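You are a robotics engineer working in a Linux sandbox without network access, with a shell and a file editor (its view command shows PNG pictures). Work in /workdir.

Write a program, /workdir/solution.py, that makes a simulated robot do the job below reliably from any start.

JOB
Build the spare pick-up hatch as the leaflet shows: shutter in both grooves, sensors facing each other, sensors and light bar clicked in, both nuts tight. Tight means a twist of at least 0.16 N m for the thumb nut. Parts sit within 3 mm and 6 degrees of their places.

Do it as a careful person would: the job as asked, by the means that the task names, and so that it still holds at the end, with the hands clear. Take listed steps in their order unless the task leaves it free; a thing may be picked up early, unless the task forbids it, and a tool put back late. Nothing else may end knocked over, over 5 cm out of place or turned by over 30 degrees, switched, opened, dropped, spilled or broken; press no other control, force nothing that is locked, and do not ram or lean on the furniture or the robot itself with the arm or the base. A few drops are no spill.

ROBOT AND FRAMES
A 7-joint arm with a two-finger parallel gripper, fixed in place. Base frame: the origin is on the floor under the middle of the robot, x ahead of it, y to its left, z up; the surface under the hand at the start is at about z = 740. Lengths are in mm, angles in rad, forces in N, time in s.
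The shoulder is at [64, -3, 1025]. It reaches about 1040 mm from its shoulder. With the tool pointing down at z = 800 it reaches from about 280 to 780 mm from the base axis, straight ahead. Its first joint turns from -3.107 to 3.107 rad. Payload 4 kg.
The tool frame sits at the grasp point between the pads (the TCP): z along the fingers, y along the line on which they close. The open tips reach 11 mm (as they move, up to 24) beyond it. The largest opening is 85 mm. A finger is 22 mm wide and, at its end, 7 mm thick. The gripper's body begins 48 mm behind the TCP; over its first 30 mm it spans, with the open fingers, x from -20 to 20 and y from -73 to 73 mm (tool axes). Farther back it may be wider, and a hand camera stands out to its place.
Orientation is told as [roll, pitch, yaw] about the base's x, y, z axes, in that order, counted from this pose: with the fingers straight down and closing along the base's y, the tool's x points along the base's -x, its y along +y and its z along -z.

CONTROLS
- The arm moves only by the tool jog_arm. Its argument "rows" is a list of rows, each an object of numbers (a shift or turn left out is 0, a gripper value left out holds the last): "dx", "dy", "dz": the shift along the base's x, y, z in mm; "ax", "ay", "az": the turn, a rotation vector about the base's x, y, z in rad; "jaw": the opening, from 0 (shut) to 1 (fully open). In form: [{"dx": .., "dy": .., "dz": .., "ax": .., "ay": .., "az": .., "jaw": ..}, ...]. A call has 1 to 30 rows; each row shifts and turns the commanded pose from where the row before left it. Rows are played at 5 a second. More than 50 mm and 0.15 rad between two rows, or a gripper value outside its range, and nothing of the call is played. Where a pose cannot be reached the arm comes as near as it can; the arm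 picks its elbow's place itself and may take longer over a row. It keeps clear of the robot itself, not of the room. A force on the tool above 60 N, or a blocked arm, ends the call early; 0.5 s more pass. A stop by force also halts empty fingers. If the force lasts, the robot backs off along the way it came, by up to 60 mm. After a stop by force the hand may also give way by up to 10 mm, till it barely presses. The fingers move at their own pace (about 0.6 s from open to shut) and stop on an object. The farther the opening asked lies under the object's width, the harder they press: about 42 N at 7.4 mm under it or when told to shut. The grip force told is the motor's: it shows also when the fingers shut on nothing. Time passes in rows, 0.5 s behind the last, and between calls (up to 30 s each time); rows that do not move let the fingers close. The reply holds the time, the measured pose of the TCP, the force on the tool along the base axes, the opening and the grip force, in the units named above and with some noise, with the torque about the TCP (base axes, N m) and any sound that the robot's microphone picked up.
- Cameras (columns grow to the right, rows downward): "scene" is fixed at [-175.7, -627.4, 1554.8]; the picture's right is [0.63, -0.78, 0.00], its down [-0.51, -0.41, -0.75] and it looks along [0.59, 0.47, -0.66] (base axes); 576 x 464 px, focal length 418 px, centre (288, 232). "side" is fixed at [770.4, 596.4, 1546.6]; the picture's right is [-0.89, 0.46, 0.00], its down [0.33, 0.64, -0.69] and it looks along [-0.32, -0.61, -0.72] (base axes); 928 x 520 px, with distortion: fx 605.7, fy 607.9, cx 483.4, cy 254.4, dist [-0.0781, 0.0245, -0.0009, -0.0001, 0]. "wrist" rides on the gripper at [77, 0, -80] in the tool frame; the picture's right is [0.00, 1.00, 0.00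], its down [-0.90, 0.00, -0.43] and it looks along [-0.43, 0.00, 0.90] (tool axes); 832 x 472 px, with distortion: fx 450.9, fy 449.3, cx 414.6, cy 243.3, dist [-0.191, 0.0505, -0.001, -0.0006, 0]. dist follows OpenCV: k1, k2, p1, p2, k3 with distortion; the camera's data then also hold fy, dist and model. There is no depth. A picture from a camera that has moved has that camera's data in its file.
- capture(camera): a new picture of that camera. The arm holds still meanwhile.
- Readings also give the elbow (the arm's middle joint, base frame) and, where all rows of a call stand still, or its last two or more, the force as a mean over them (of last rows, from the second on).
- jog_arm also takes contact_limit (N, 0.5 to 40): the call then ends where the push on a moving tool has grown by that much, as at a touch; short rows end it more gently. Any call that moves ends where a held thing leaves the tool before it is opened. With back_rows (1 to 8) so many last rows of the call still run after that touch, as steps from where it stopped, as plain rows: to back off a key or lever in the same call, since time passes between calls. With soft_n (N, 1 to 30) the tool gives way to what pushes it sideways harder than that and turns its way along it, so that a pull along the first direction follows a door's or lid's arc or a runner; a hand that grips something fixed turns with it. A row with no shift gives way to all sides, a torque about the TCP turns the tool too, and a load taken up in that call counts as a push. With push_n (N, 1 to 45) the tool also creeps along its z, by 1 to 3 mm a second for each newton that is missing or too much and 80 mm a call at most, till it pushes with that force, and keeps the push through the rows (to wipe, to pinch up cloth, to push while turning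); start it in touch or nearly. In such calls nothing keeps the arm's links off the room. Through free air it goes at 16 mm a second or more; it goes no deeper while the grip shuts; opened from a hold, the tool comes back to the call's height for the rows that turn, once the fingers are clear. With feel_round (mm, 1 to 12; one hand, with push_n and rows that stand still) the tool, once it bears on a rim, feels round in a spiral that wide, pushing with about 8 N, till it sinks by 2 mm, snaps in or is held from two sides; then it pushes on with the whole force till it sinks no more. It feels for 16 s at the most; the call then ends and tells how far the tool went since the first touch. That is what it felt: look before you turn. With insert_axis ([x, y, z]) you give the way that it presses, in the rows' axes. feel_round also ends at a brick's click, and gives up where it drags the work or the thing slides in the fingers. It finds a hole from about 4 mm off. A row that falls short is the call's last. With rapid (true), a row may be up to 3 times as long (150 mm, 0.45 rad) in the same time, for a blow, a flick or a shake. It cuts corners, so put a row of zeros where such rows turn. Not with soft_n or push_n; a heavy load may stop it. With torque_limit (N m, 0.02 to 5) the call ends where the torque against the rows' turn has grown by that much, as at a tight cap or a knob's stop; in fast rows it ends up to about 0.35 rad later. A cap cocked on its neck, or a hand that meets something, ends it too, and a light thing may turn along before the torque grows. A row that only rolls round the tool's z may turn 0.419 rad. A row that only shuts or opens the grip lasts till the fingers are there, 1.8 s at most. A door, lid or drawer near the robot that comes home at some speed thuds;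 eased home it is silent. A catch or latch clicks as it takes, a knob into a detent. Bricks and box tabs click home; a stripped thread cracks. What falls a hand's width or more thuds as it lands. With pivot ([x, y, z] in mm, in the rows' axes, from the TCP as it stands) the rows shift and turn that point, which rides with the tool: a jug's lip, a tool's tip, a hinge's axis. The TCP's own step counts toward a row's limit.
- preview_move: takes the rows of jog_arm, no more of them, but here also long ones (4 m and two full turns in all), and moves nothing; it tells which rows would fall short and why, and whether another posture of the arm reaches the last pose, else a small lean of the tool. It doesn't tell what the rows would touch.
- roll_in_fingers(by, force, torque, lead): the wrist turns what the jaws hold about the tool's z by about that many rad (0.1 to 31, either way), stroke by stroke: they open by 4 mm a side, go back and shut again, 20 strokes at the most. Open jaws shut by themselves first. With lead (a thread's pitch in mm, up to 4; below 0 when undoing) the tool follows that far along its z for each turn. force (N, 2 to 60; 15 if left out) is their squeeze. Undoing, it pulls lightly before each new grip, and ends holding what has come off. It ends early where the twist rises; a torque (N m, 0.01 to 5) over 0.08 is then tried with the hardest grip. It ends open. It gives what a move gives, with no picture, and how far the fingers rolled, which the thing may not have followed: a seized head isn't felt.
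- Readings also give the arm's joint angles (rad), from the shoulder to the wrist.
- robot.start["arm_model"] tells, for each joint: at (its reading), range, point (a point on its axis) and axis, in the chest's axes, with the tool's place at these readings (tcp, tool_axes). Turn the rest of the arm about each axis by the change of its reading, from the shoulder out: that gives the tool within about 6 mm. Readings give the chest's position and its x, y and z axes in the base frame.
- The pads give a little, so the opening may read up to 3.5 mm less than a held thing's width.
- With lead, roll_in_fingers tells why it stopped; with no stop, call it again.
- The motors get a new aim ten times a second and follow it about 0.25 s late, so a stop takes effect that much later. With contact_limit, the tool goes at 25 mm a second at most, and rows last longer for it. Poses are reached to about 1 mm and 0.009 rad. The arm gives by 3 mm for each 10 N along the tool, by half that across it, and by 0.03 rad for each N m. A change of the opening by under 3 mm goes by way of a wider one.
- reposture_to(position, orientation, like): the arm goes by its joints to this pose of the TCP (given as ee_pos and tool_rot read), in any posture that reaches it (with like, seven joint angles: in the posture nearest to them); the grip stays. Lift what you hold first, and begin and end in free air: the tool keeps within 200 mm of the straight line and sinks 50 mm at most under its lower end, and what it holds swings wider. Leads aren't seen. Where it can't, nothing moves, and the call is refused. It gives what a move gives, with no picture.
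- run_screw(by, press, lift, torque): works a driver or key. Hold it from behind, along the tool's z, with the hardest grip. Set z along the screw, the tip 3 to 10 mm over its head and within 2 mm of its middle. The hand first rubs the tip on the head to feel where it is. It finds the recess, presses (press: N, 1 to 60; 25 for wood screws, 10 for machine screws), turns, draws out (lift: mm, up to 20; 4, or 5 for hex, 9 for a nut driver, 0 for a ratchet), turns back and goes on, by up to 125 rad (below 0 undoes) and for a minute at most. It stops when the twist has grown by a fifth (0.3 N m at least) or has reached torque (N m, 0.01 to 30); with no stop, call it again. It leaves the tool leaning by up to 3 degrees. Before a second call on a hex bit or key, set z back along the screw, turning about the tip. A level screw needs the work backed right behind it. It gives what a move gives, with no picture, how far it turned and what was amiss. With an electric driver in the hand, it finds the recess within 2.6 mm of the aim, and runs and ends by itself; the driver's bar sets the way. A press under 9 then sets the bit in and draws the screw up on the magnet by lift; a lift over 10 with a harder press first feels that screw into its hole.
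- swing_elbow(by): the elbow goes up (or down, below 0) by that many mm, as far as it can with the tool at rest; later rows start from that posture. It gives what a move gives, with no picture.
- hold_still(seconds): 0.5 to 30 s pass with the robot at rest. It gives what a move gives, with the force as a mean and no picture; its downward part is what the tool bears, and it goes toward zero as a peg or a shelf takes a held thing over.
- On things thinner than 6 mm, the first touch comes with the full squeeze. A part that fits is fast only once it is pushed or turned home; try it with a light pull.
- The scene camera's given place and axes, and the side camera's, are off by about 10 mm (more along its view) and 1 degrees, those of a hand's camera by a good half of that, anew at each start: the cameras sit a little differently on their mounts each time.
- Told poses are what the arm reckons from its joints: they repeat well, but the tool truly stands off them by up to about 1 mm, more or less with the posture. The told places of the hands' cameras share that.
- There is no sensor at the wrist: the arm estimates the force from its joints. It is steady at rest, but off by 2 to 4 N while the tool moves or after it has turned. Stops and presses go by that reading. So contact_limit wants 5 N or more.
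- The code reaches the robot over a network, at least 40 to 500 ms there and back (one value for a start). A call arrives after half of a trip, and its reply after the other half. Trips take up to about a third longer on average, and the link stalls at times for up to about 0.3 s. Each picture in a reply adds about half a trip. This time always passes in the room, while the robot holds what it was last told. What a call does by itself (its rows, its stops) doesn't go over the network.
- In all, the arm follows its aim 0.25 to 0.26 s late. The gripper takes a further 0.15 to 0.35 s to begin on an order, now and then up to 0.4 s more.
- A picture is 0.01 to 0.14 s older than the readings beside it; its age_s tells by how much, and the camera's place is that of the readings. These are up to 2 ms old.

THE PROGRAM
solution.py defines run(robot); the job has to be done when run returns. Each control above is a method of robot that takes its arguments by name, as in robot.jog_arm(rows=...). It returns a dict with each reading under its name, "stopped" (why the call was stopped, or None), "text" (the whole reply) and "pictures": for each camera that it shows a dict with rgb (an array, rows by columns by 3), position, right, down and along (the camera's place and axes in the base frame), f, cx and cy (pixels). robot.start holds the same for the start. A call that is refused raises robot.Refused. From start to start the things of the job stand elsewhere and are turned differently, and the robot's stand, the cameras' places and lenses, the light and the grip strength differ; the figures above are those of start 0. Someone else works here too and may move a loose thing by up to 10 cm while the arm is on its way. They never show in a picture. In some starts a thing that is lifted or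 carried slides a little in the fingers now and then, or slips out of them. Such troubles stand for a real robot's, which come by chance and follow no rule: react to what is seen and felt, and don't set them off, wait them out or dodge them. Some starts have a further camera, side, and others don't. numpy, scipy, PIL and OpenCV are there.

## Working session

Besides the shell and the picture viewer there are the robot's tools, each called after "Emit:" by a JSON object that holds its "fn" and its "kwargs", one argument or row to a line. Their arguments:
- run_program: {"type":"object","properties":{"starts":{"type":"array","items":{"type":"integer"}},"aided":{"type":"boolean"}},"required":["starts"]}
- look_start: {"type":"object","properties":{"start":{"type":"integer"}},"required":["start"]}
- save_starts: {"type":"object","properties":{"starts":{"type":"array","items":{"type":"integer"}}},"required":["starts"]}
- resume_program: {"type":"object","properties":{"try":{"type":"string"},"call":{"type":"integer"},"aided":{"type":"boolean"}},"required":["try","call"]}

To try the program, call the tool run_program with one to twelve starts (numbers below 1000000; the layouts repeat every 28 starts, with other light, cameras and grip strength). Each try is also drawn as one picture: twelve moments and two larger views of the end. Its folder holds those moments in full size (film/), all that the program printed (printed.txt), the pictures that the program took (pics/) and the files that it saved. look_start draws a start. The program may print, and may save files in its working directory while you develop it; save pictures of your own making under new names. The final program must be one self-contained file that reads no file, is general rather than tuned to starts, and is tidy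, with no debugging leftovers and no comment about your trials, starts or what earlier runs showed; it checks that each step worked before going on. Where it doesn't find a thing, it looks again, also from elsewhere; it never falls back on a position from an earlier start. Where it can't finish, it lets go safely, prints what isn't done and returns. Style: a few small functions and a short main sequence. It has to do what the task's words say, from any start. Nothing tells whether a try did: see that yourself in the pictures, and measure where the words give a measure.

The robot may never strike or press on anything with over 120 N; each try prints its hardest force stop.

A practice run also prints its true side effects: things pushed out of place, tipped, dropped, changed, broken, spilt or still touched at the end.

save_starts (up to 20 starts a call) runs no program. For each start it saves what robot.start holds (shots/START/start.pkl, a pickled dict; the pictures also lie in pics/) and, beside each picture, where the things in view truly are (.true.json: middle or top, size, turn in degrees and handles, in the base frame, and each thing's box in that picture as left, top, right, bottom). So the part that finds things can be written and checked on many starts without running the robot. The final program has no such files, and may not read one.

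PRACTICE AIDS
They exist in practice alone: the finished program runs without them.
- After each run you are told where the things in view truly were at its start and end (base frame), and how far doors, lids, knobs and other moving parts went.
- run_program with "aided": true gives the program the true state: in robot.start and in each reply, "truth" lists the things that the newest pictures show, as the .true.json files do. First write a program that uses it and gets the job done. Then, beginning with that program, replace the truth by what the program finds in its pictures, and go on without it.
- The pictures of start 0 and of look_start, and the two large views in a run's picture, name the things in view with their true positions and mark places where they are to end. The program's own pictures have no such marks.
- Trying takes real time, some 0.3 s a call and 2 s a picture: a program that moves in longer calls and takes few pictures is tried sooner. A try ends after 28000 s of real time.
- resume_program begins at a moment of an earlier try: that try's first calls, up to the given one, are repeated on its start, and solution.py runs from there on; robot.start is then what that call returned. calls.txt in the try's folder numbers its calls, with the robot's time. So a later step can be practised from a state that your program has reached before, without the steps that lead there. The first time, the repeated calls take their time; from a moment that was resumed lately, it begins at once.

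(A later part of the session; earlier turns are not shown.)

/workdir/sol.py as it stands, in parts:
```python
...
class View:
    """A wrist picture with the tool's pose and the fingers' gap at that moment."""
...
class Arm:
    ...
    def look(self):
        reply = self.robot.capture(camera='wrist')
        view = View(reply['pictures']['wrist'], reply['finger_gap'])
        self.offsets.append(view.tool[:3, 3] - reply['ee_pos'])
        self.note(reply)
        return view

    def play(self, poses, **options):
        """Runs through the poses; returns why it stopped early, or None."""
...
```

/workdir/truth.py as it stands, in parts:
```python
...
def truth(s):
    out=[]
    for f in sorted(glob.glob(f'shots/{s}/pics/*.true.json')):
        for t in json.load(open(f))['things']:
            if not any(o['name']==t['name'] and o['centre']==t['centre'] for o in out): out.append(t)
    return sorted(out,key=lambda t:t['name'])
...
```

Emit:
{"fn": "run_program", "kwargs": {
  "starts": [9]
}}

```text
start 9: the program crashed; ended at 8 s after 2 calls; force stops 0; side effects: none; picture: runs/007_start9/film.png
truly, at the start (base frame, mm): hatch sill middle [480.0, -58.0, 839.0], turned -94.0 degrees; door guide middle [421.0, 314.0, 832.0], turned -169.0 degrees; cup rail middle [606.0, -496.0, 747.0], turned -73.0 degrees; door guide middle [423.0, 225.0, 832.0], turned 171.0 degrees; cup rail middle [612.0, -392.0, 747.0], turned 32.0 degrees; bay grid middle [398.0, -456.0, 746.0], turned -49.0 degrees; shutter pane middle [486.0, 271.0, 828.0], turned -89.0 degrees; head bar middle [501.0, -259.0, 751.0], turned 1.0 degrees; beam sender middle [355.0, 268.0, 756.0], turned -23.0 degrees; beam receiver middle [661.0, 99.0, 756.0], turned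 178.0 degrees; thumb nut middle [317.0, -52.0, 746.0], turned 69.0 degrees; thumb nut middle [286.0, 30.0, 746.0], turned -105.0 degrees; light bar middle [418.0, -323.0, 748.0], turned 171.0 degrees; hatch leaflet middle [780.0, -300.0, 873.0], turned -89.0 degrees
truly, at the end (base frame, mm): hatch sill middle [480.0, -58.0, 839.0], turned -94.0 degrees; door guide middle [421.0, 314.0, 832.0], turned -169.0 degrees; cup rail middle [606.0, -496.0, 747.0], turned -73.0 degrees; door guide middle [423.0, 225.0, 832.0], turned 171.0 degrees; cup rail middle [612.0, -392.0, 747.0], turned 32.0 degrees; bay grid middle [398.0, -456.0, 746.0], turned -49.0 degrees; shutter pane middle [486.0, 271.0, 828.0], turned -89.0 degrees; head bar middle [501.0, -259.0, 751.0], turned 1.0 degrees; beam sender middle [355.0, 268.0, 756.0], turned -23.0 degrees; beam receiver middle [661.0, 99.0, 756.0], turned 178.0 degrees; thumb nut middle [317.0, -52.0, 746.0], turned 69.0 degrees; thumb nut middle [286.0, 30.0, 746.0], turned -105.0 degrees; light bar middle [418.0, -323.0, 748.0], turned 171.0 degrees; parts board middle [453.0, 270.0, 761.0], turned -89.0 degrees
   #2 capture 0 {'camera': 'wrist'} None None None F None gap None None taken
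Traceback (most recent call last):
  File "solution.py", line 526, in run
    arm.unwind(from_polar(450,0,1080)); arm.look()
                                        ~~~~~~~~^^
  File "solution.py", line 477, in look
    view = View(reply['pictures']['wrist'], reply['finger_gap'])
                                            ~~~~~^^^^^^^^^^^^^^
KeyError: 'finger_gap'
```

```bash
cd /workdir; cat $(ls -d runs/* | tail -1)/printed.txt | head -45
```

```text
   #2 capture 0 {'camera': 'wrist'} None None None F None gap None None taken
Traceback (most recent call last):
  File "solution.py", line 526, in run
    arm.unwind(from_polar(450,0,1080)); arm.look()
                                        ~~~~~~~~^^
  File "solution.py", line 477, in look
    view = View(reply['pictures']['wrist'], reply['finger_gap'])
                                            ~~~~~^^^^^^^^^^^^^^
KeyError: 'finger_gap'
```

```bash
cd /workdir && ls && cat src/a_geometry.py src/b_parts.py
```

```text
base0.py
cal0.pkl
cal9.pkl
cat.sh
dev.py
m0.py
m1.py
m2.py
m3.py
m4.py
m5.py
m6.py
m7.py
m8.py
m9.py
mont.py
pics
runs
shots
sol.py
solution.py
src
start0
truth.py
v
x1.py
x_log.py
"""Builds the spare pick-up hatch in the leaflet's order.

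Parts are found by matching edge models to pictures of the wrist camera, which is
first calibrated on the sill and the fingers. Lengths are in mm, angles in rad.
A pose is a 4 x 4 matrix; a part's origin lies in the middle of its foot.
"""
from itertools import product

import cv2
import numpy as np
from numpy.linalg import inv, norm
from scipy.spatial import cKDTree
from scipy.spatial.transform import Rotation

PI = np.pi


class Failed(Exception):
    """A step could not be done."""


# ---------------------------------------------------------------- geometry

def pose(shift=(0, 0, 0), turn=(0, 0, 0)):
    matrix = np.eye(4)
    matrix[:3, :3] = Rotation.from_rotvec(turn).as_matrix()
    matrix[:3, 3] = shift
    return matrix


def flat(x=0, y=0, z=0, yaw=0):
    return pose((x, y, z), (0, 0, yaw))


def raised(matrix, height):
    return flat(z=height) @ matrix


def turned(matrix, turn):
    """The pose turned about its own origin by a rotation vector in base axes."""
    result = pose(turn=turn) @ matrix
    result[:3, 3] = matrix[:3, 3]
    return result


def apply(matrix, points):
    return np.asarray(points, float) @ matrix[:3, :3].T + matrix[:3, 3]


def step_between(a, b):
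    """Shift and rotation vector, in base axes, that lead from pose a to pose b."""
    return np.r_[b[:3, 3] - a[:3, 3], Rotation.from_matrix(b[:3, :3] @ a[:3, :3].T).as_rotvec()]


def wrap(angle):
    return (angle + PI) % (2 * PI) - PI


def box(x, y, z0, z1, at=(0, 0)):
    """Lowest and highest corner of a box with the half sizes x and y."""
    return [(at[0] - x, at[1] - y, z0), (at[0] + x, at[1] + y, z1)]


def walls(x, y, thick, z0, z1, at=(0, 0)):
    """Four boxes round an opening with the half sizes x and y."""
    half = thick / 2
    return [b for s in (-1, 1) for b in (
        box(x + thick, half, z0, z1, (at[0], at[1] + s * (y + half))),
        box(half, y, z0, z1, (at[0] + s * (x + half), at[1])))]


def line(a, b, step=1.5):
    """Edge samples: a point and its tangent in each row."""
    a, b = np.array(a, float), np.array(b, float)
    count = max(1, round(norm(b - a) / step))
    share = (np.arange(count)[:, None] + 0.5) / count
    return np.c_[a + share * (b - a), np.tile((b - a) / norm(b - a), (count, 1))]


def ring(x, y, z, radius):
    a = np.linspace(0, 2 * PI, int(12 + 4 * radius), endpoint=False)
    return np.c_[x + radius * np.cos(a), y + radius * np.sin(a), z + 0 * a, -np.sin(a), np.cos(a), 0 * a]


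def box_edges(boxes, step):
    ends = list(product((0, 1), repeat=3))
    pairs = [(a, b) for a in ends for b in ends if a < b and np.abs(np.subtract(a, b)).sum() == 1]
    return np.vstack([line(c[a, (0, 1, 2)], c[b, (0, 1, 2)], step) for c in boxes for a, b in pairs])


def depth_outside(points, boxes):
    """Distance of each point from the nearest box, below zero inside of one."""
    gap = np.maximum(boxes[:, 0] - points[:, None], points[:, None] - boxes[:, 1])
    return (norm(np.maximum(gap, 0), axis=2) + np.minimum(gap.max(axis=2), 0)).min(axis=1)


def hidden(points, eye, boxes):
    """Which points lie behind one of the boxes, seen from the eye."""
    ray = (eye - points + 1e-9)[:, None]
    a, b = (boxes[:, 0] - points[:, None]) / ray, (boxes[:, 1] - points[:, None]) / ray
    enter, leave = np.minimum(a, b).max(axis=2), np.maximum(a, b).min(axis=2)
    return ((leave > enter) & (leave > 0) & (enter < 1)).any(axis=1)


class Shape:
    """A solid of boxes and upright posts (x, y, radius, z0, z1), with marks drawn on it."""

    def __init__(self, boxes=(), posts=(), marks=(), bevel=0.3, step=2.0):
        self.posts = posts
        plain = np.array(boxes, float).reshape(-1, 2, 3)
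        self.boxes = np.array([*plain, *(box(r, r, z0, z1, (x, y)) for x, y, r, z0, z1 in posts)], float)
        cores = [box(0.7 * r, 0.7 * r, z0, z1 - 1, (x, y)) for x, y, r, z0, z1 in posts]
        self.cover = np.array([*(plain + np.array([[1], [-1]]) * (bevel + 0.1)), *cores], float)
        self.skin = box_edges(self.boxes, 4.0)[:, :3]
        self.low, self.high = self.boxes[:, 0].min(axis=0), self.boxes[:, 1].max(axis=0)
        ridges, self.creases = self.corners(plain, bevel, step) if len(plain) else (np.zeros((0, 6)),) * 2
        self.edges = np.vstack([ridges, *marks])

    @staticmethod
    def corners(boxes, bevel, step):
        """The convex edges, drawn in by their bevel, and the concave ones."""
        edges = box_edges(boxes, step)
        u, v = np.roll(edges[:, 3:], 1, axis=1), np.roll(edges[:, 3:], 2, axis=1)
        sides = np.array([a * u + b * v for a, b in product((-1, 1), repeat=2)])
        solid = np.array([depth_outside(edges[:, :3] + 0.02 * side, boxes) < 0 for side in sides])
        ridges = edges.copy()
        ridges[:, :3] += bevel * (sides * solid[..., None]).sum(axis=0)
        return ridges[solid.sum(axis=0) == 1], edges[solid.sum(axis=0) == 3]

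    def outline(self, eye):
        """The edges together with the posts' flanks as the eye sees them."""
        edges = [self.edges]
        for x, y, radius, z0, z1 in self.posts:
            aside = np.array([eye[1] - y, x - eye[0]])
            for dx, dy in np.outer((radius, -radius), aside / norm(aside)):
                edges.append(line((x + dx, y + dy, z0 + 2), (x + dx, y + dy, z1 - 2), 2.0))
        return np.vstack(edges)


class Thing:
    """A shape at a pose; `seat` is its place in the sill's frame once it is built in."""

    def __init__(self, name, shape, at):
        self.name, self.shape, self.pose, self.seat = name, shape, at, None


# ---------------------------------------------------------------- parts and hand

def tip_reach(gap):
    """How far the fingertips reach beyond the TCP at this opening."""
    return np.sqrt(57.7 ** 2 - (gap / 2 - 5.1) ** 2) - 33.0


def finger_boxes(gap, margin=0.0):
    tip, half = tip_reach(gap), gap / 2
    boxes = [b for s in (-1, 1) for b in (
        box(11, 3.75, tip - 38, tip, (0, s * (half + 3.75))),
        box(8, 7.5, tip - 38, tip - 7, (0, s * (half + 7.5))),
        box(15, 16, tip - 62, tip - 36, (0, s * (half + 16))))]
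    return np.array(boxes) + np.array([[-margin], [margin]])


def hand_boxes(gap):
    """Fingers, their links, the gripper's body, the camera and the wrist, in the tool's frame."""
    links = [box(14, 14, -50, tip_reach(gap) - 52, (0, s * (gap / 4 + 33))) for s in (-1, 1)]
    body = [box(20, max(63, gap / 2 + 31), -95, -48), box(38, 42, -250, -95), box(50, 55, -360, -250),
            box(13, 16, -120, -84, (-42, 0)), box(19, 16, -118, -83, (79, 0)), box(13, 6, -128, -104, (49, 0)),
            box(25, 50, -168, -138, (55, 0))]
    return np.array([*finger_boxes(gap), *links, *body])


def pad_edges():
    """Edges of the fully open pads, in the tool's frame."""
    return np.vstack([line((x0, s * y0, z0), (x1, s * y1, z1)) for s in (-1, 1) for x0, y0, z0, x1, y1, z1 in (
        (-11.08, 42.6, -17, -11.08, 42.6, 4), (-5, 42.6, 11, 5, 42.6, 11), (10, 44, 8.87, 10, 48.5, 8.87),
        (11, 44.03, -24, 11, 44.03, 4), (11, 49.1, -24, 11, 49.1, 4), (11, 44.6, -26.6, 11, 48.6, -26.6))])


PLATE, BAY_Y, ROD_X, ROD_Y, ROD_TOP = 12.0, -18.0, 143.0, 65.0, 197.0
SIDES = (-1, 1)
PEGS = [(s * 92, BAY_Y + t * 35) for s in SIDES for t in SIDES]
SILL = Shape(
    [box(158, 85, 0, PLATE), *walls(61.1, 29, 3.35, PLATE, 15.8, (0, BAY_Y)),
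     *(b for s in SIDES for b in walls(11.2, 9.2, 4.1, PLATE, 18.9, (s * 130, BAY_Y))),
     *(box(11.2, 1.8, PLATE, 20, (s * 140.8, ROD_Y + t * 15.1)) for s in SIDES for t in SIDES)],
    posts=[(x, y, 2.9, PLATE, 23) for x, y in PEGS] + [(s * ROD_X, ROD_Y, 2.9, PLATE, ROD_TOP) for s in SIDES],
    marks=[ring(x, y, 23, 1.75) for x, y in PEGS] + [ring(s * ROD_X, ROD_Y, ROD_TOP, 1.9) for s in SIDES], step=2.5)
GRID = Shape([box(60, 3, 0, 12, (0, s * 25)) for s in SIDES] + [box(2.7, 22, 8, 12, (11.46 * i, 0)) for i in range(-5, 6)])
RAIL = Shape([box(50, 8, 0, 15)], marks=[ring(s * 35, 0, 15, 3.7) for s in SIDES], step=1.5)
ARROW = [(7.8, 0, 32), (-6.3, 5, 32), (-6.3, -5, 32)]
SENSOR = Shape([box(11, 9, 0, 32)], marks=[line(ARROW[i], ARROW[i - 1], 1.0)[1:-1] for i in range(3)], step=1.0)
GUIDE = Shape([box(8.5, 12, 0, 160, (-4.5, 0))] + [box(4.5, 4.5, 0, 160, (8.5, s * 7.5)) for s in SIDES],
              marks=[ring(-3, 0, 160, 3.7)], step=1.5)
PANE = Shape([box(135, 2, 0, 150), box(120, 5, 138, 152)])
HEAD = Shape([box(155, 13, 0, 18), *walls(91, 8, 3.5, 18, 23)], marks=[ring(s * ROD_X, 0, 18, 3.7) for s in SIDES])
NUT = Shape(posts=[(0, 0, 11.9, 0, 12)], marks=[ring(0, 0, 12, 11.2), ring(0, 0, 12, 3.7)])
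LIGHT = Shape([box(90, 7, 0, 9), box(86.5, 6, 9, 17)])
BOARD = Shape([box(125, 55, 0, 12)], step=3.0)
```

```bash
cd /workdir && cat src/c_vision.py src/e_arm.py x_log.py x1.py cat.sh truth.py mont.py dev.py
```

```text
# ---------------------------------------------------------------- pictures

TOLD_MOUNT = pose((77, 0, -80), (0, -0.4445, 0)) @ flat(yaw=PI / 2)


class View:
    """A wrist picture with the tool's pose and the fingers' gap at that moment."""
    mount = TOLD_MOUNT

    def __init__(self, picture, gap):
        told = np.eye(4)
        told[:3, :3] = Rotation.from_matrix(np.c_[picture['right'], picture['down'], picture['along']]).as_matrix()
        told[:3, 3] = picture['position']
        self.tool, self.gap = told @ inv(TOLD_MOUNT), gap
        self.focal = np.array([picture['f'], picture.get('fy', picture['f'])])
        self.centre = np.array([picture['cx'], picture['cy']])
        self.dist = picture.get('dist', np.zeros(5))
        self.image = cv2.GaussianBlur(np.float32(picture['rgb']), (0, 0), 0.6)
        self.grain = float(np.median(norm(self.image[:, 2:] - self.image[:, :-2], axis=2))) + 0.5

    @property
    def camera(self):
        return self.tool @ View.mount

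    def lens(self, points):
        """Pixels of points that are given in the camera's axes."""
        depth = np.maximum(points[..., 2], 1.0)
        x, y = points[..., 0] / depth, points[..., 1] / depth
        k1, k2, p1, p2, k3 = self.dist
        r = x * x + y * y
        gain = 1 + r * (k1 + r * (k2 + r * k3))
        bent = np.stack([x * gain + 2 * p1 * x * y + p2 * (r + 2 * x * x),
                         y * gain + 2 * p2 * x * y + p1 * (r + 2 * y * y)], axis=-1)
        return np.clip(bent * self.focal + self.centre, -9999, 9999)

    def pixels(self, points):
        return self.lens(apply(inv(self.camera), points))

    def shows(self, pixels, margin=5):
        size = np.array(self.image.shape[1::-1])
        return ((pixels > margin) & (pixels < size - 1 - margin)).all(axis=-1)

    def sample(self, pixels):
        pixels = np.float32(pixels)
        return cv2.remap(self.image, pixels[..., 0], pixels[..., 1], cv2.INTER_LINEAR, borderMode=cv2.BORDER_REPLICATE)

    def trace(self, at, edges):
        """Pixels and pixel normals of the edges of a thing at the given pose."""
        to_camera = inv(self.camera) @ at
        pixels = self.lens(apply(to_camera, edges[:, :3]))
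        along = self.lens(apply(to_camera, edges[:, :3] + 0.1 * edges[:, 3:])) - pixels
        return pixels, along[:, ::-1] * (1, -1) / (norm(along, axis=1, keepdims=True) + 1e-9)

    def unhidden(self, at, points, others):
        """Which points of a thing lie in the picture, behind neither the fingers nor other things."""
        points = apply(at, points)
        free = self.shows(self.pixels(points))
        for frame, boxes in [(self.tool, finger_boxes(self.gap, 0.7))] + [(o.pose, o.shape.boxes) for o in others]:
            back = inv(frame)
            free[free] = ~hidden(apply(back, points[free]), apply(back, self.camera[:3, 3]), boxes)
        return free

    def clear_edges(self, thing, others, aloft=False):
        """The thing's edges that are in sight and have no second edge close beside them."""
        shape, eye = thing.shape, apply(inv(thing.pose), self.camera[:3, 3])
        outline = shape.outline(eye)
        edges = np.vstack([outline, shape.creases])
        height = edges[:, :3] @ thing.pose[2, :3]
        usable = (np.arange(len(edges)) < len(outline)) & (aloft | (height > height.min() + 1))
        seen = self.unhidden(thing.pose, edges[:, :3], others) & ~hidden(edges[:, :3], eye, shape.cover)
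        edges, usable = edges[seen], usable[seen]
        pixels, normals = self.trace(thing.pose, edges)
        i, j = cKDTree(pixels).query_pairs(7, output_type='ndarray').T
        apart = np.abs(((pixels[i] - pixels[j]) * normals[i]).sum(axis=1))
        twins = (np.abs((normals[i] * normals[j]).sum(axis=1)) > 0.97) & (apart > 1.0) & (apart < 3.0)
        usable[i[twins]] = usable[j[twins]] = False
        return edges[usable]

    def nearest_edges(self, pixels, normals, reach):
        """Offset along the normal to the best step in colour near each pixel, and trust in it."""
        if not len(pixels):
            return np.zeros(0), np.zeros(0)
        ticks = np.arange(-reach - 1, reach + 1.1, 0.5)
        across = pixels[:, None] + ticks[:, None] * normals[:, None]
        along = (normals[:, ::-1] * (1, -1))[:, None]
        profile = np.mean([self.sample(across + k * along) for k in (-2, -1, 0, 1, 2)], axis=0)
        slope = norm(profile[:, 2:] - profile[:, :-2], axis=2)
        left, middle, right, ticks = slope[:, :-2], slope[:, 1:-1], slope[:, 2:], ticks[2:-2]
        merit = np.sqrt(middle) * np.exp(-0.5 * (ticks / reach) ** 2) * ((middle >= left) & (middle >= right))
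        best = np.arange(len(pixels)), merit.argmax(axis=1)
        shift = (left - right)[best] / np.minimum((left + right - 2 * middle)[best], -1e-6)
        trust = np.clip(middle[best] / self.grain - 0.7, 0, 1) * (merit[best] > 0)
        return ticks[best[1]] + 0.25 * np.clip(shift, -1, 1), trust


class Match:
    """Edges of a model paired with the edges that one view shows near them."""

    def __init__(self, view, at, edges, reach):
        self.view, self.points = view, edges[:, :3]
        pixels, self.normals = view.trace(at, edges)
        offset, self.trust = view.nearest_edges(pixels, self.normals, reach)
        self.found, self.scale = pixels + offset[:, None] * self.normals, max(0.5, reach / 4)

    def misses(self, local):
        return ((self.view.lens(local) - self.found) * self.normals).sum(axis=1)

    def equations(self, at):
        """Weighted misses, with their slopes by the thing's and by the camera's six freedoms."""
        to_camera = inv(self.view.camera) @ at
        local = apply(to_camera, self.points)
        miss = self.misses(local)
        slope = np.stack([(self.misses(local + 0.01 * axis) - miss) / 0.01 for axis in np.eye(3)], axis=1)
        own = slope @ to_camera[:3, :3]
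        weight = 0.5 * np.sqrt(self.trust / (1 + (miss / self.scale) ** 2))[:, None]
        return (weight[:, 0] * miss, weight * np.c_[own, np.cross(self.points, own)],
                -weight * np.c_[slope, np.cross(local, slope)])

    def hits(self, at):
        miss = self.misses(apply(inv(self.view.camera) @ at, self.points))
        return self.trust * (np.abs(miss) < 1.2)


def least_step(misses, slopes, gone, spread):
    """Gauss-Newton step under a prior with the given spread, of which `gone` is used up."""
    stiff = 1 / np.maximum(spread, 1e-7) ** 2
    return -np.linalg.solve(slopes.T @ slopes + np.diag(stiff), slopes.T @ misses + stiff * gone)


def fit(thing, views, spread, others=(), reaches=(6, 4, 2, 2), aloft=False):
    """Moves the thing onto its edges in the views; returns the share of its edges that were met."""
    gone = np.zeros(6)
    for reach in reaches:
        matches = [Match(v, thing.pose, v.clear_edges(thing, others, aloft), reach) for v in views]
        for _ in range(3):
            misses, slopes, _ = map(np.concatenate, zip(*(m.equations(thing.pose) for m in matches)))
            step = least_step(misses, slopes, gone, np.array(spread))
            thing.pose, gone = thing.pose @ pose(step[:3], step[3:]), gone + step
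    hits = np.concatenate([m.hits(thing.pose) for m in matches])
    return hits.sum() / max(len(hits), 25)


def match_pads(view):
    """First guess of the camera's mount, from where the open pads lie in the picture."""
    edges = pad_edges()
    grey = cv2.GaussianBlur(view.image.mean(axis=2), (0, 0), 1.5)
    slope = np.dstack([cv2.Sobel(grey, -1, 1, 0), cv2.Sobel(grey, -1, 0, 1)])
    normals = view.trace(view.tool, edges)[1]
    shifts = np.mgrid[-11:11.1:0.7, -11:11.1:0.7, -16:16.1:1.3].reshape(3, -1).T
    local, found = apply(inv(TOLD_MOUNT), edges[:, :3]), []
    for roll in (-0.02, 0, 0.02):
        at = np.float32(view.lens(apply(flat(yaw=-roll), local - shifts[:, None])))
        across = (cv2.remap(slope, at[..., 0], at[..., 1], cv2.INTER_LINEAR) * normals).sum(axis=2)
        score = np.sqrt(np.abs(across)).mean(axis=1)
        found.append((score.max(), TOLD_MOUNT @ flat(*shifts[score.argmax()], roll)))
    return max(found, key=lambda f: f[0])[1]


def calibrate(views, sill=None, reaches=(5, 3, 2, 2)):
    """Fits the camera's mount to the open pads and, if given, to the sill as seen from all views."""
    count = 12 + 6 * len(views)
    spread = np.r_[[6] * 3, [0.01] * 3, [10, 10, 5, 0.002, 0.002, 0.1], ([0.4] * 3 + [0.001] * 3) * len(views)]
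    gone = np.zeros(count)
    for reach in reaches:
        pads = [Match(v, v.tool, pad_edges(), reach) for v in views]
        sills = [Match(v, sill.pose, v.clear_edges(sill, ()), reach) for v in views if sill]
        for _ in range(3):
            misses, slopes = [], []
            for match in pads:
                miss, _, by_camera = match.equations(match.view.tool)
                misses.append(miss)
                slopes.append(np.pad(by_camera, ((0, 0), (0, count - 6))))
            for i, match in enumerate(sills):
                own = slice(12 + 6 * i, 18 + 6 * i)
                miss, by_sill, by_camera = match.equations(sill.pose @ pose(*np.split(gone[own], 2)))
                misses.append(0.6 * miss)
                slopes.append(0.6 * np.pad(np.c_[by_camera, by_sill], ((0, 0), (0, count - 12))))
                slopes[-1][:, own] = 0.6 * by_sill
            step = least_step(np.concatenate(misses), np.vstack(slopes), gone, spread)
            View.mount, gone = View.mount @ pose(step[:3], step[3:6]), gone + step
            if sill:
                sill.pose = sill.pose @ pose(step[6:9], step[9:12])
    return np.concatenate([m.hits(m.view.tool) for m in pads]).mean()


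# ---------------------------------------------------------------- arm

SHOULDER = np.array([60.0, 0.0, 1025.0])
UPPER_ARM, FOREARM, HAND = 420.8, 314.4, 309.5
NEAREST, FARTHEST = 255.0, 727.0
DOWN = np.diag([-1.0, 1.0, -1.0, 1.0])
OUTWARD = flat(yaw=PI) @ DOWN
UP = np.array([0.0, 0.0, 1.0])


def wrist_state(tool):
    """The wrist's distance from the shoulder, its bend and its twist, with the elbow up."""
    axis, to_wrist = tool[:3, 2], tool[:3, 3] - HAND * tool[:3, 2] - SHOULDER
    span = norm(to_wrist)
    ahead = to_wrist / span
    above = (UP - ahead * ahead[2]) / norm(UP - ahead * ahead[2])
    droop = np.arccos(np.clip((FOREARM ** 2 + span ** 2 - UPPER_ARM ** 2) / (2 * FOREARM * span), -1, 1))
    forearm = ahead * np.cos(droop) - above * np.sin(droop)
    level = forearm - axis * (forearm @ axis)
    return span, np.arccos(forearm @ axis), np.arctan2(level @ tool[:3, 1], level @ tool[:3, 0])


def in_reach(tool, twist_limit=2.8):
    span, bend, twist = wrist_state(tool)
    return NEAREST <= span <= FARTHEST and 0.15 < bend <= 1.98 and abs(twist) <= twist_limit


def leaned_into_reach(tool):
    """The pose, with the tool leaning about the TCP by as little as the arm's reach asks for."""
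    for _ in range(150):
        span, bend, _ = wrist_state(tool)
        if NEAREST <= span <= FARTHEST and bend <= 1.98:
            break
        axis = np.cross(tool[:3, 2], tool[:3, 3] - SHOULDER)
        tool = turned(tool, axis / norm(axis) * (-0.008 if span < NEAREST else 0.008))
    return tool


def to_polar(tool):
    """Radius, bearing, height, twist and lean (two values) of a tool pose, as seen from the shoulder."""
    x, y, _ = tool[:3, 3] - SHOULDER
    bearing = np.arctan2(y, x)
    local = flat(yaw=-bearing) @ tool
    axis = np.cross(-UP, local[:3, 2])
    lean = axis * np.arccos(np.clip(-local[2, 2], -1, 1)) / (norm(axis) + 1e-12)
    upright, joint = pose(turn=-lean) @ local, wrist_state(tool)[2]
    twist = joint + wrap(np.arctan2(upright[1, 0], upright[0, 0]) - joint)
    return np.array([np.hypot(x, y), bearing, tool[2, 3], twist, lean[0], lean[1]])


def from_polar(radius, bearing, height, twist=0.0, lean_x=0.0, lean_y=0.0):
    return flat(*SHOULDER[:2], 0, bearing) @ pose((radius, 0, height), (lean_x, lean_y, 0)) @ flat(yaw=twist) @ OUTWARD


def eased(count):
    return (1 - np.cos(np.linspace(0, PI, int(count) + 1)[1:])) / 2


def straight(a, b, pace=28.0):
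    """Poses along the straight line from a to b, about `pace` mm apart."""
    step = step_between(a, b)
    count = np.ceil(max(norm(step[:3]) / pace, norm(step[3:]) / 0.085, 1))
    return [turned(pose(share * step[:3]) @ a, share * step[3:]) for share in eased(count)]


def swing(a, b):
    """Poses round the shoulder from polar place a to b, on which the wrist keeps off its end stop."""
    step = b - a
    length = norm([step[0], step[1] * max(a[0], b[0]), step[2]])
    count = np.ceil(max(length / 28, (abs(step[1] + step[3]) + norm(step[4:])) / 0.085, 1))
    return [leaned_into_reach(from_polar(*(a + share * step))) for share in eased(count)]


class Arm:
    """The robot, with its measured pose, its commanded pose (aim) and the fingers' gap."""

    def __init__(self, robot):
        self.robot, self.offsets = robot, []
        self.note(robot.start, anew=True)

    def note(self, reply, anew=False):
        self.reply, self.gap = reply, reply['finger_gap']
        self.pose = pose(reply['ee_pos'], Rotation.from_euler('xyz', reply['tool_rot']).as_rotvec()) @ DOWN
        if self.offsets:
            self.pose[:3, 3] += np.median(self.offsets, axis=0)
        if anew or reply['stopped']:
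            self.aim = self.pose
        return reply

    def look(self):
        reply = self.robot.capture(camera='wrist')
        view = View(reply['pictures']['wrist'], reply['finger_gap'])
        self.offsets.append(view.tool[:3, 3] - reply['ee_pos'])
        self.note(reply)
        return view

    def play(self, poses, **options):
        """Runs through the poses; returns why it stopped early, or None."""
        rows = []
        for goal in poses:
            step = step_between(self.aim, goal)
            count = int(np.ceil(max(norm(step[:3]) / 49, norm(step[3:]) / 0.148, 1)))
            rows += [dict(zip(('dx', 'dy', 'dz', 'ax', 'ay', 'az'), map(float, step / count)))] * count
            self.aim = goal
        for first in range(0, len(rows), 30):
            if self.note(self.robot.jog_arm(rows=rows[first:first + 30], **options))['stopped']:
                return self.reply['stopped']
        return None

    def move(self, goal, pace=28.0, **options):
        return self.play(straight(self.aim, goal, pace), **options)

    def open_to(self, gap):
        self.note(self.robot.jog_arm(rows=[{'jaw': float(np.clip(gap / 85, 0, 1))}, {}]))

    def unwind(self, goal):
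        """Goes to the pose by the joints, into the plain elbow-up posture."""
        _, bearing, _, twist, _, _ = to_polar(goal)
        angles = Rotation.from_matrix((goal @ DOWN)[:3, :3]).as_euler('xyz')
        self.note(self.robot.reposture_to(position=goal[:3, 3].tolist(), orientation=angles.tolist(),
                                          like=[float(bearing), 0.3, 0, 1.5, 0, 1.3, float(twist)]), anew=True)


import time as _time
class Logged:
    def __init__(s,robot,verbose=True): s.r=robot; s.n=0; s.start=robot.start; s.Refused=robot.Refused; s.verbose=verbose
    def __getattr__(s,name):
        f=getattr(s.r,name)
        def call(**kw):
            r=f(**kw); s.n+=1
            extra=[l for l in r['text'].split('\n') if l.split(':')[0] not in('time','ee_pos','tool_rot','wrist_force','ft_torque','finger_gap','grip_force','joint angles','elbow','chest position','chest axes') and not l.startswith('joints allow')]
            if s.verbose and name!='capture' or extra:
                k={a:b for a,b in kw.items() if a!='rows'}
                print(f'   #{s.n}',name,len(kw.get('rows',[])),k if k else '',r.get('time'),r.get('ee_pos'),r.get('tool_rot'),'F',r.get('wrist_force'),'gap',r.get('finger_gap'),r.get('grip_force'),*extra)
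            return r
        return call
def show(T): return np.r_[T[:3,3],Rotation.from_matrix(T[:3,:3]).as_rotvec()*1000].round(2)
np.set_printoptions(precision=2,suppress=True,linewidth=200)
def run(robot):
    robot=Logged(robot,False); arm=Arm(robot)
    arm.unwind(from_polar(450,0,1080)); arm.look()
    rng=np.random.default_rng(0)
    for k in range(6):
        c=np.array([rng.uniform(330,620),rng.uniform(-.3,.3),rng.uniform(1000,1040),rng.uniform(-2.4,2.4),0,0]); g=leaned_into_reach(from_polar(*c))
        arm.play(swing(to_polar(arm.aim),c)); print('goal',c,wrist_state(g),arm.reply['joint angles'])
        e=lambda:(step_between(g,arm.pose)*[1,1,1,1000,1000,1000]).round(1)
        print(' arrive',e())
        arm.note(robot.hold_still(seconds=1)); print(' still ',e())
        for mode,off,pace in (('fast',raised(turned(g,(0,0,.04)),8),28),('slow',raised(turned(g,(0,0,.04)),8),1.5),('up  ',raised(g,10),2)):
            for i in range(3):
                arm.move(off); arm.move(g,pace); print('  ',mode,e())
cat src/[a-y]_*.py > sol.py
import json,glob,pickle,sys
import numpy as np
def truth(s):
    out=[]
    for f in sorted(glob.glob(f'shots/{s}/pics/*.true.json')):
        for t in json.load(open(f))['things']:
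            if not any(o['name']==t['name'] and o['centre']==t['centre'] for o in out): out.append(t)
    return sorted(out,key=lambda t:t['name'])
if __name__=='__main__':
    for s in range(28):
        try: d=pickle.load(open(f'shots/{s}/start.pkl','rb'))
        except: continue
        print('##',s,d['ee_pos'],d['tool_rot'],list(d['pictures']),d['pictures']['scene']['position'],d['chest position'])
        print('  '+'; '.join(f"{t['name']} {t['centre'][0]:.0f},{t['centre'][1]:.0f} y{t['yaw']:.0f}" for t in truth(s)))
import sys,cv2,numpy as np
def mont(files,out,cols=2,gain=True,crop=None,scale=1):
    ims=[]
    for f in files:
        a=cv2.imread(f) if isinstance(f,str) else f
        if crop: a=a[crop[1]:crop[3],crop[0]:crop[2]]
        if gain: a=np.clip((a/np.percentile(a,99))**0.7*250,0,255).astype('uint8')
        if scale!=1: a=cv2.resize(a,None,fx=scale,fy=scale,interpolation=cv2.INTER_CUBIC if scale>1 else cv2.INTER_AREA)
        ims.append(a)
    h=max(i.shape[0] for i in ims); w=max(i.shape[1] for i in ims)
    rows=(len(ims)+cols-1)//cols
    W=np.zeros((rows*h,cols*w,3),'uint8')
    for k,i in enumerate(ims): W[k//cols*h:k//cols*h+i.shape[0],k%cols*w:k%cols*w+i.shape[1]]=i
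    cv2.imwrite(out,W)
if __name__=='__main__':
    mont(sys.argv[3:],sys.argv[1],int(sys.argv[2]))
import glob,json,pickle,sys,os
import numpy as np, cv2
np.set_printoptions(precision=2,suppress=True,linewidth=200)
def load_pic(f):
    p=json.load(open(f[:-4]+'.json')); p={k:(np.array(v) if isinstance(v,list) else v) for k,v in p.items()}
    p['rgb']=cv2.imread(f)[...,::-1].copy(); return p
def bright(v,sc=2):
    a=np.clip((v.image[...,::-1]/np.percentile(v.image,99))**.8*250,0,255).astype('uint8')
    return cv2.resize(a,None,fx=sc,fy=sc,interpolation=cv2.INTER_CUBIC)
def dots(a,uv,sc=2,col=(0,255,0),r=12):
    for q in uv:
        if abs(q).max()<3000: cv2.circle(a,(int(((q[0]+.5)*sc-.5)*16),int(((q[1]+.5)*sc-.5)*16)),r,col,-1,cv2.LINE_AA,4)
    return a
```

View /workdir/start0/pics/000_scene.png

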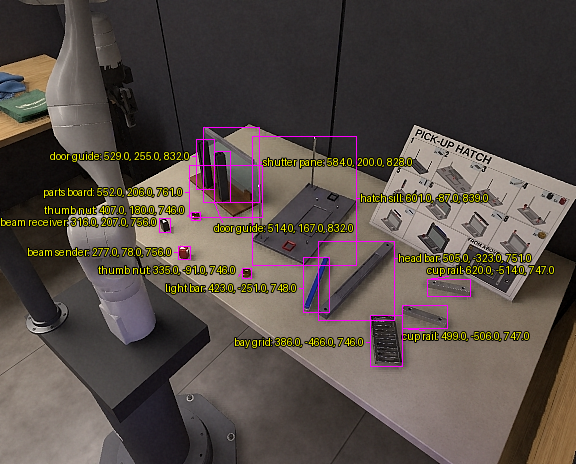

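View /workdir/start0/pics/000_side.png

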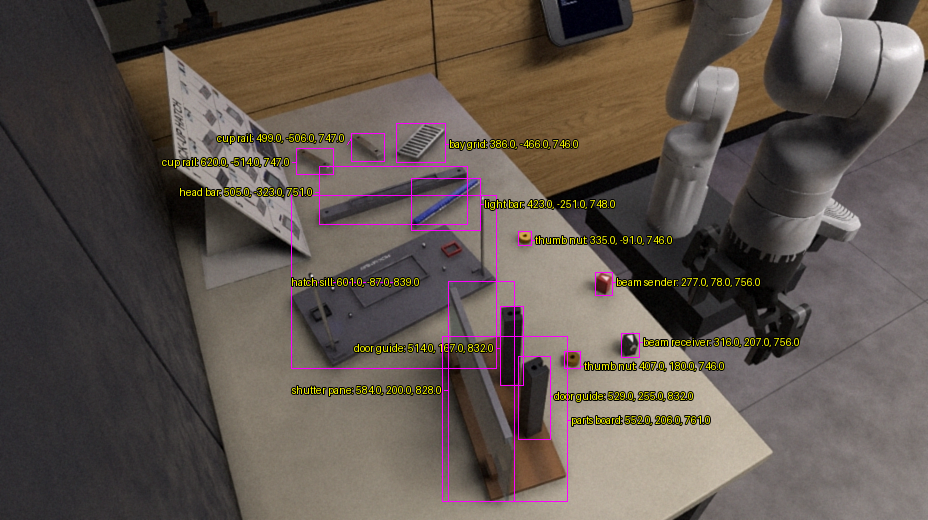

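```bash
cd /workdir && python truth.py | head -12; python - <<'E'
from truth import *
for t in truth(0): print(t)
E
ls runs; cat runs/006_start0/calls.txt | head -20
```

```text
## 0 [357.7, 365.8, 1020.2] [0.0, 0.0, -0.002] ['scene', 'wrist', 'side'] [-175.7 -627.4 1554.8] [-0.0, -0.0, 1024.8]
  bay grid 386,-466 y36; beam receiver 316,207 y-104; beam sender 277,78 y-63; cup rail 620,-514 y-156; cup rail 499,-506 y-165; door guide 529,255 y-180; door guide 514,167 y160; hatch sill 601,-87 y7; head bar 505,-323 y-1; light bar 423,-251 y-161; parts board 552,206 y-100; shutter pane 584,200 y-100; thumb nut 335,-91 y136; thumb nut 407,180 y57
## 1 [125.4, 434.1, 1059.1] [0.0, 0.0, 0.0] ['scene', 'wrist', 'side'] [-775.1  753.2 2175.1] [-0.1, -0.1, 1024.9]
  bay grid 726,103 y-116; beam receiver -11,471 y-163; beam sender 501,596 y121; cup rail 545,-37 y-106; cup rail 693,-27 y-155; door guide 94,633 y-142; door guide 135,554 y-162; hatch sill 366,363 y-49; head bar 512,187 y42; light bar 551,103 y46; parts board 142,608 y-62; shutter pane 171,623 y-62; thumb nut 139,408 y19; thumb nut 230,263 y-180
## 2 [117.2, 357.5, 1101.0] [-0.001, 0.0, 0.0] ['scene', 'wrist', 'side'] [-740.6  570.4 1577.6] [-0.0, 0.0, 1024.9]
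  bay grid 647,-19 y-162; beam receiver 248,432 y75; beam sender 179,275 y63; cup rail 492,114 y122; cup rail 755,145 y-174; door guide 72,552 y-121; door guide 139,494 y-141; hatch sill 405,305 y-45; head bar 497,401 y133; light bar 625,234 y-142; parts board 126,546 y-41; shutter pane 147,571 y-41; thumb nut 215,308 y-100; thumb nut 66,457 y22
## 3 [451.9, 302.3, 1002.5] [0.0, -0.002, 0.0] ['scene', 'wrist', 'side'] [-347.1  610.3 1584.3] [-0.0, 0.1, 1024.8]
  bay grid 645,-28 y-88; beam receiver -11,507 y-17; beam sender 166,403 y105; cup rail 772,133 y61; cup rail 756,37 y61; door guide 226,677 y-113; door guide 300,628 y-133; hatch leaflet 778,414 y-50; hatch sill 377,300 y-11; head bar 550,162 y46; light bar 604,112 y25; shutter pane 298,706 y-33; thumb nut 54,408 y-121; thumb nut 125,558 y126
## 4 [119.3, 356.6, 1096.2] [0.0, 0.0, 0.0] ['scene', 'wrist', 'side'] [-207.2  730.1 1639. ] [0.0, 0.1, 1024.8]
  bay grid 577,2 y151; beam receiver 396,530 y-21; beam sender 62,492 y166; cup rail 541,496 y120; cup rail 759,143 y-115; door guide 92,631 y-117; door guide 163,578 y-137; hatch sill 369,383 y-47; head bar 566,257 y-138; light bar 656,85 y-76; parts board 146,629 y-37; shutter pane 166,656 y-37; thumb nut 194,366 y-142; thumb nut 220,313 y-21
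## 5 [374.8, 266.2, 1097.3] [0.0, 0.0, 0.0] ['scene', 'wrist', 'side'] [-391.2  433.8 1615.4] [0.1, 0.1, 1024.9]
  bay grid 867,193 y51; beam receiver 137,408 y143; beam sender 301,560 y72; cup rail 542,88 y57; cup rail 728,191 y-49; door guide 146,698 y-123; door guide 211,637 y-143; hatch sill 396,383 y26; head bar 530,202 y43; light bar 620,209 y36; shutter pane 223,714 y-43; thumb nut 210,504 y-110; thumb nut 174,435 y-117
{'name': 'bay grid', 'centre': [386.0, -466.0, 746.0], 'size': [120.0, 56.0, 12.0], 'yaw': 36.0, 'tilt': 0, 'foot_top_z': [740.0, 752.0], 'box': [370, 315, 402, 366]}
{'name': 'beam receiver', 'centre': [316.0, 207.0, 756.0], 'size': [25.0, 18.0, 32.0], 'yaw': -104.0, 'tilt': 0, 'foot_top_z': [740.0, 772.0], 'box': [159, 218, 170, 232]}
{'name': 'beam sender', 'centre': [277.0, 78.0, 756.0], 'size': [25.0, 18.0, 32.0], 'yaw': -63.0, 'tilt': 0, 'foot_top_z': [740.0, 772.0], 'box': [178, 246, 190, 259]}
{'name': 'cup rail', 'centre': [620.0, -514.0, 747.0], 'size': [16.0, 100.0, 15.0], 'yaw': -156.0, 'tilt': 0, 'foot_top_z': [740.0, 755.0], 'box': [427, 279, 470, 296]}
{'name': 'cup rail', 'centre': [499.0, -506.0, 747.0], 'size': [16.0, 100.0, 15.0], 'yaw': -165.0, 'tilt': 0, 'foot_top_z': [740.0, 755.0], 'box': [402, 305, 447, 328]}
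{'name': 'door guide', 'centre': [529.0, 255.0, 832.0], 'size': [26.0, 24.0, 160.0], 'yaw': -180.0, 'tilt': 0, 'foot_top_z': [752.0, 912.0], 'box': [196, 139, 214, 189]}
{'name': 'door guide', 'centre': [514.0, 167.0, 832.0], 'size': [26.0, 24.0, 160.0], 'yaw': 160.0, 'tilt': 0, 'foot_top_z': [752.0, 912.0], 'box': [214, 151, 230, 202]}
{'name': 'hatch sill', 'centre': [601.0, -87.0, 839.0], 'size': [316.0, 170.0, 197.0], 'yaw': 7.0, 'tilt': 0, 'foot_top_z': [740.0, 937.0], 'box': [252, 136, 356, 265]}
{'name': 'head bar', 'centre': [505.0, -323.0, 751.0], 'size': [310.0, 26.0, 23.0], 'yaw': -1.0, 'tilt': 0, 'foot_top_z': [740.0, 763.0], 'box': [318, 241, 394, 320]}
{'name': 'light bar', 'centre': [423.0, -251.0, 748.0], 'size': [180.0, 14.0, 17.0], 'yaw': -161.0, 'tilt': 0, 'foot_top_z': [740.0, 757.0], 'box': [303, 257, 329, 312]}
{'name': 'parts board', 'centre': [552.0, 206.0, 761.0], 'size': [250.0, 110.0, 42.0], 'yaw': -100.0, 'tilt': 0, 'foot_top_z': [740.0, 782.0], 'box': [189, 165, 262, 217]}
{'name': 'shutter pane', 'centre': [584.0, 200.0, 828.0], 'size': [270.0, 10.0, 152.0], 'yaw': -100.0, 'tilt': 1, 'foot_top_z': [752.0, 904.0], 'box': [203, 127, 259, 202]}
{'name': 'thumb nut', 'centre': [335.0, -91.0, 746.0], 'size': [24.0, 23.0, 12.0], 'yaw': 136.0, 'tilt': 0, 'foot_top_z': [740.0, 752.0], 'box': [242, 268, 251, 278]}
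{'name': 'thumb nut', 'centre': [407.0, 180.0, 746.0], 'size': [24.0, 23.0, 12.0], 'yaw': 57.0, 'tilt': 0, 'foot_top_z': [740.0, 752.0], 'box': [191, 212, 200, 220]}
003_start21
004_start9
005_start24
006_start0
007_start9
1 6.8 s reposture_to
2 8.1 s jog_arm
3 8.2 s capture
4 11.0 s jog_arm
5 11.1 s capture
6 12.2 s jog_arm
7 12.3 s capture
8 15.1 s jog_arm
9 15.2 s capture
10 18.2 s jog_arm
11 18.2 s capture
12 19.4 s jog_arm
13 19.5 s capture
14 22.7 s jog_arm
15 25.4 s jog_arm
16 27.0 s jog_arm
17 27.1 s capture
18 28.1 s jog_arm
19 28.1 s capture
20 29.1 s jog_arm
```

```bash
cd /workdir && python - <<'E'
s=open('src/e_arm.py').read()
old=s[s.index("    def look(self):"):s.index("    def play(")]
new='''    def look(self):
        view = View(self.robot.capture(camera='wrist')['pictures']['wrist'], self.gap)
        self.offsets.append(view.tool[:3, 3] - self.reply['ee_pos'])
        self.pose = view.tool
        return view

'''
open('src/e_arm.py','w').write(s.replace(old,new))
E
sh cat.sh; cat sol.py x_log.py x1.py > solution.py
```

```text
(no output)
```

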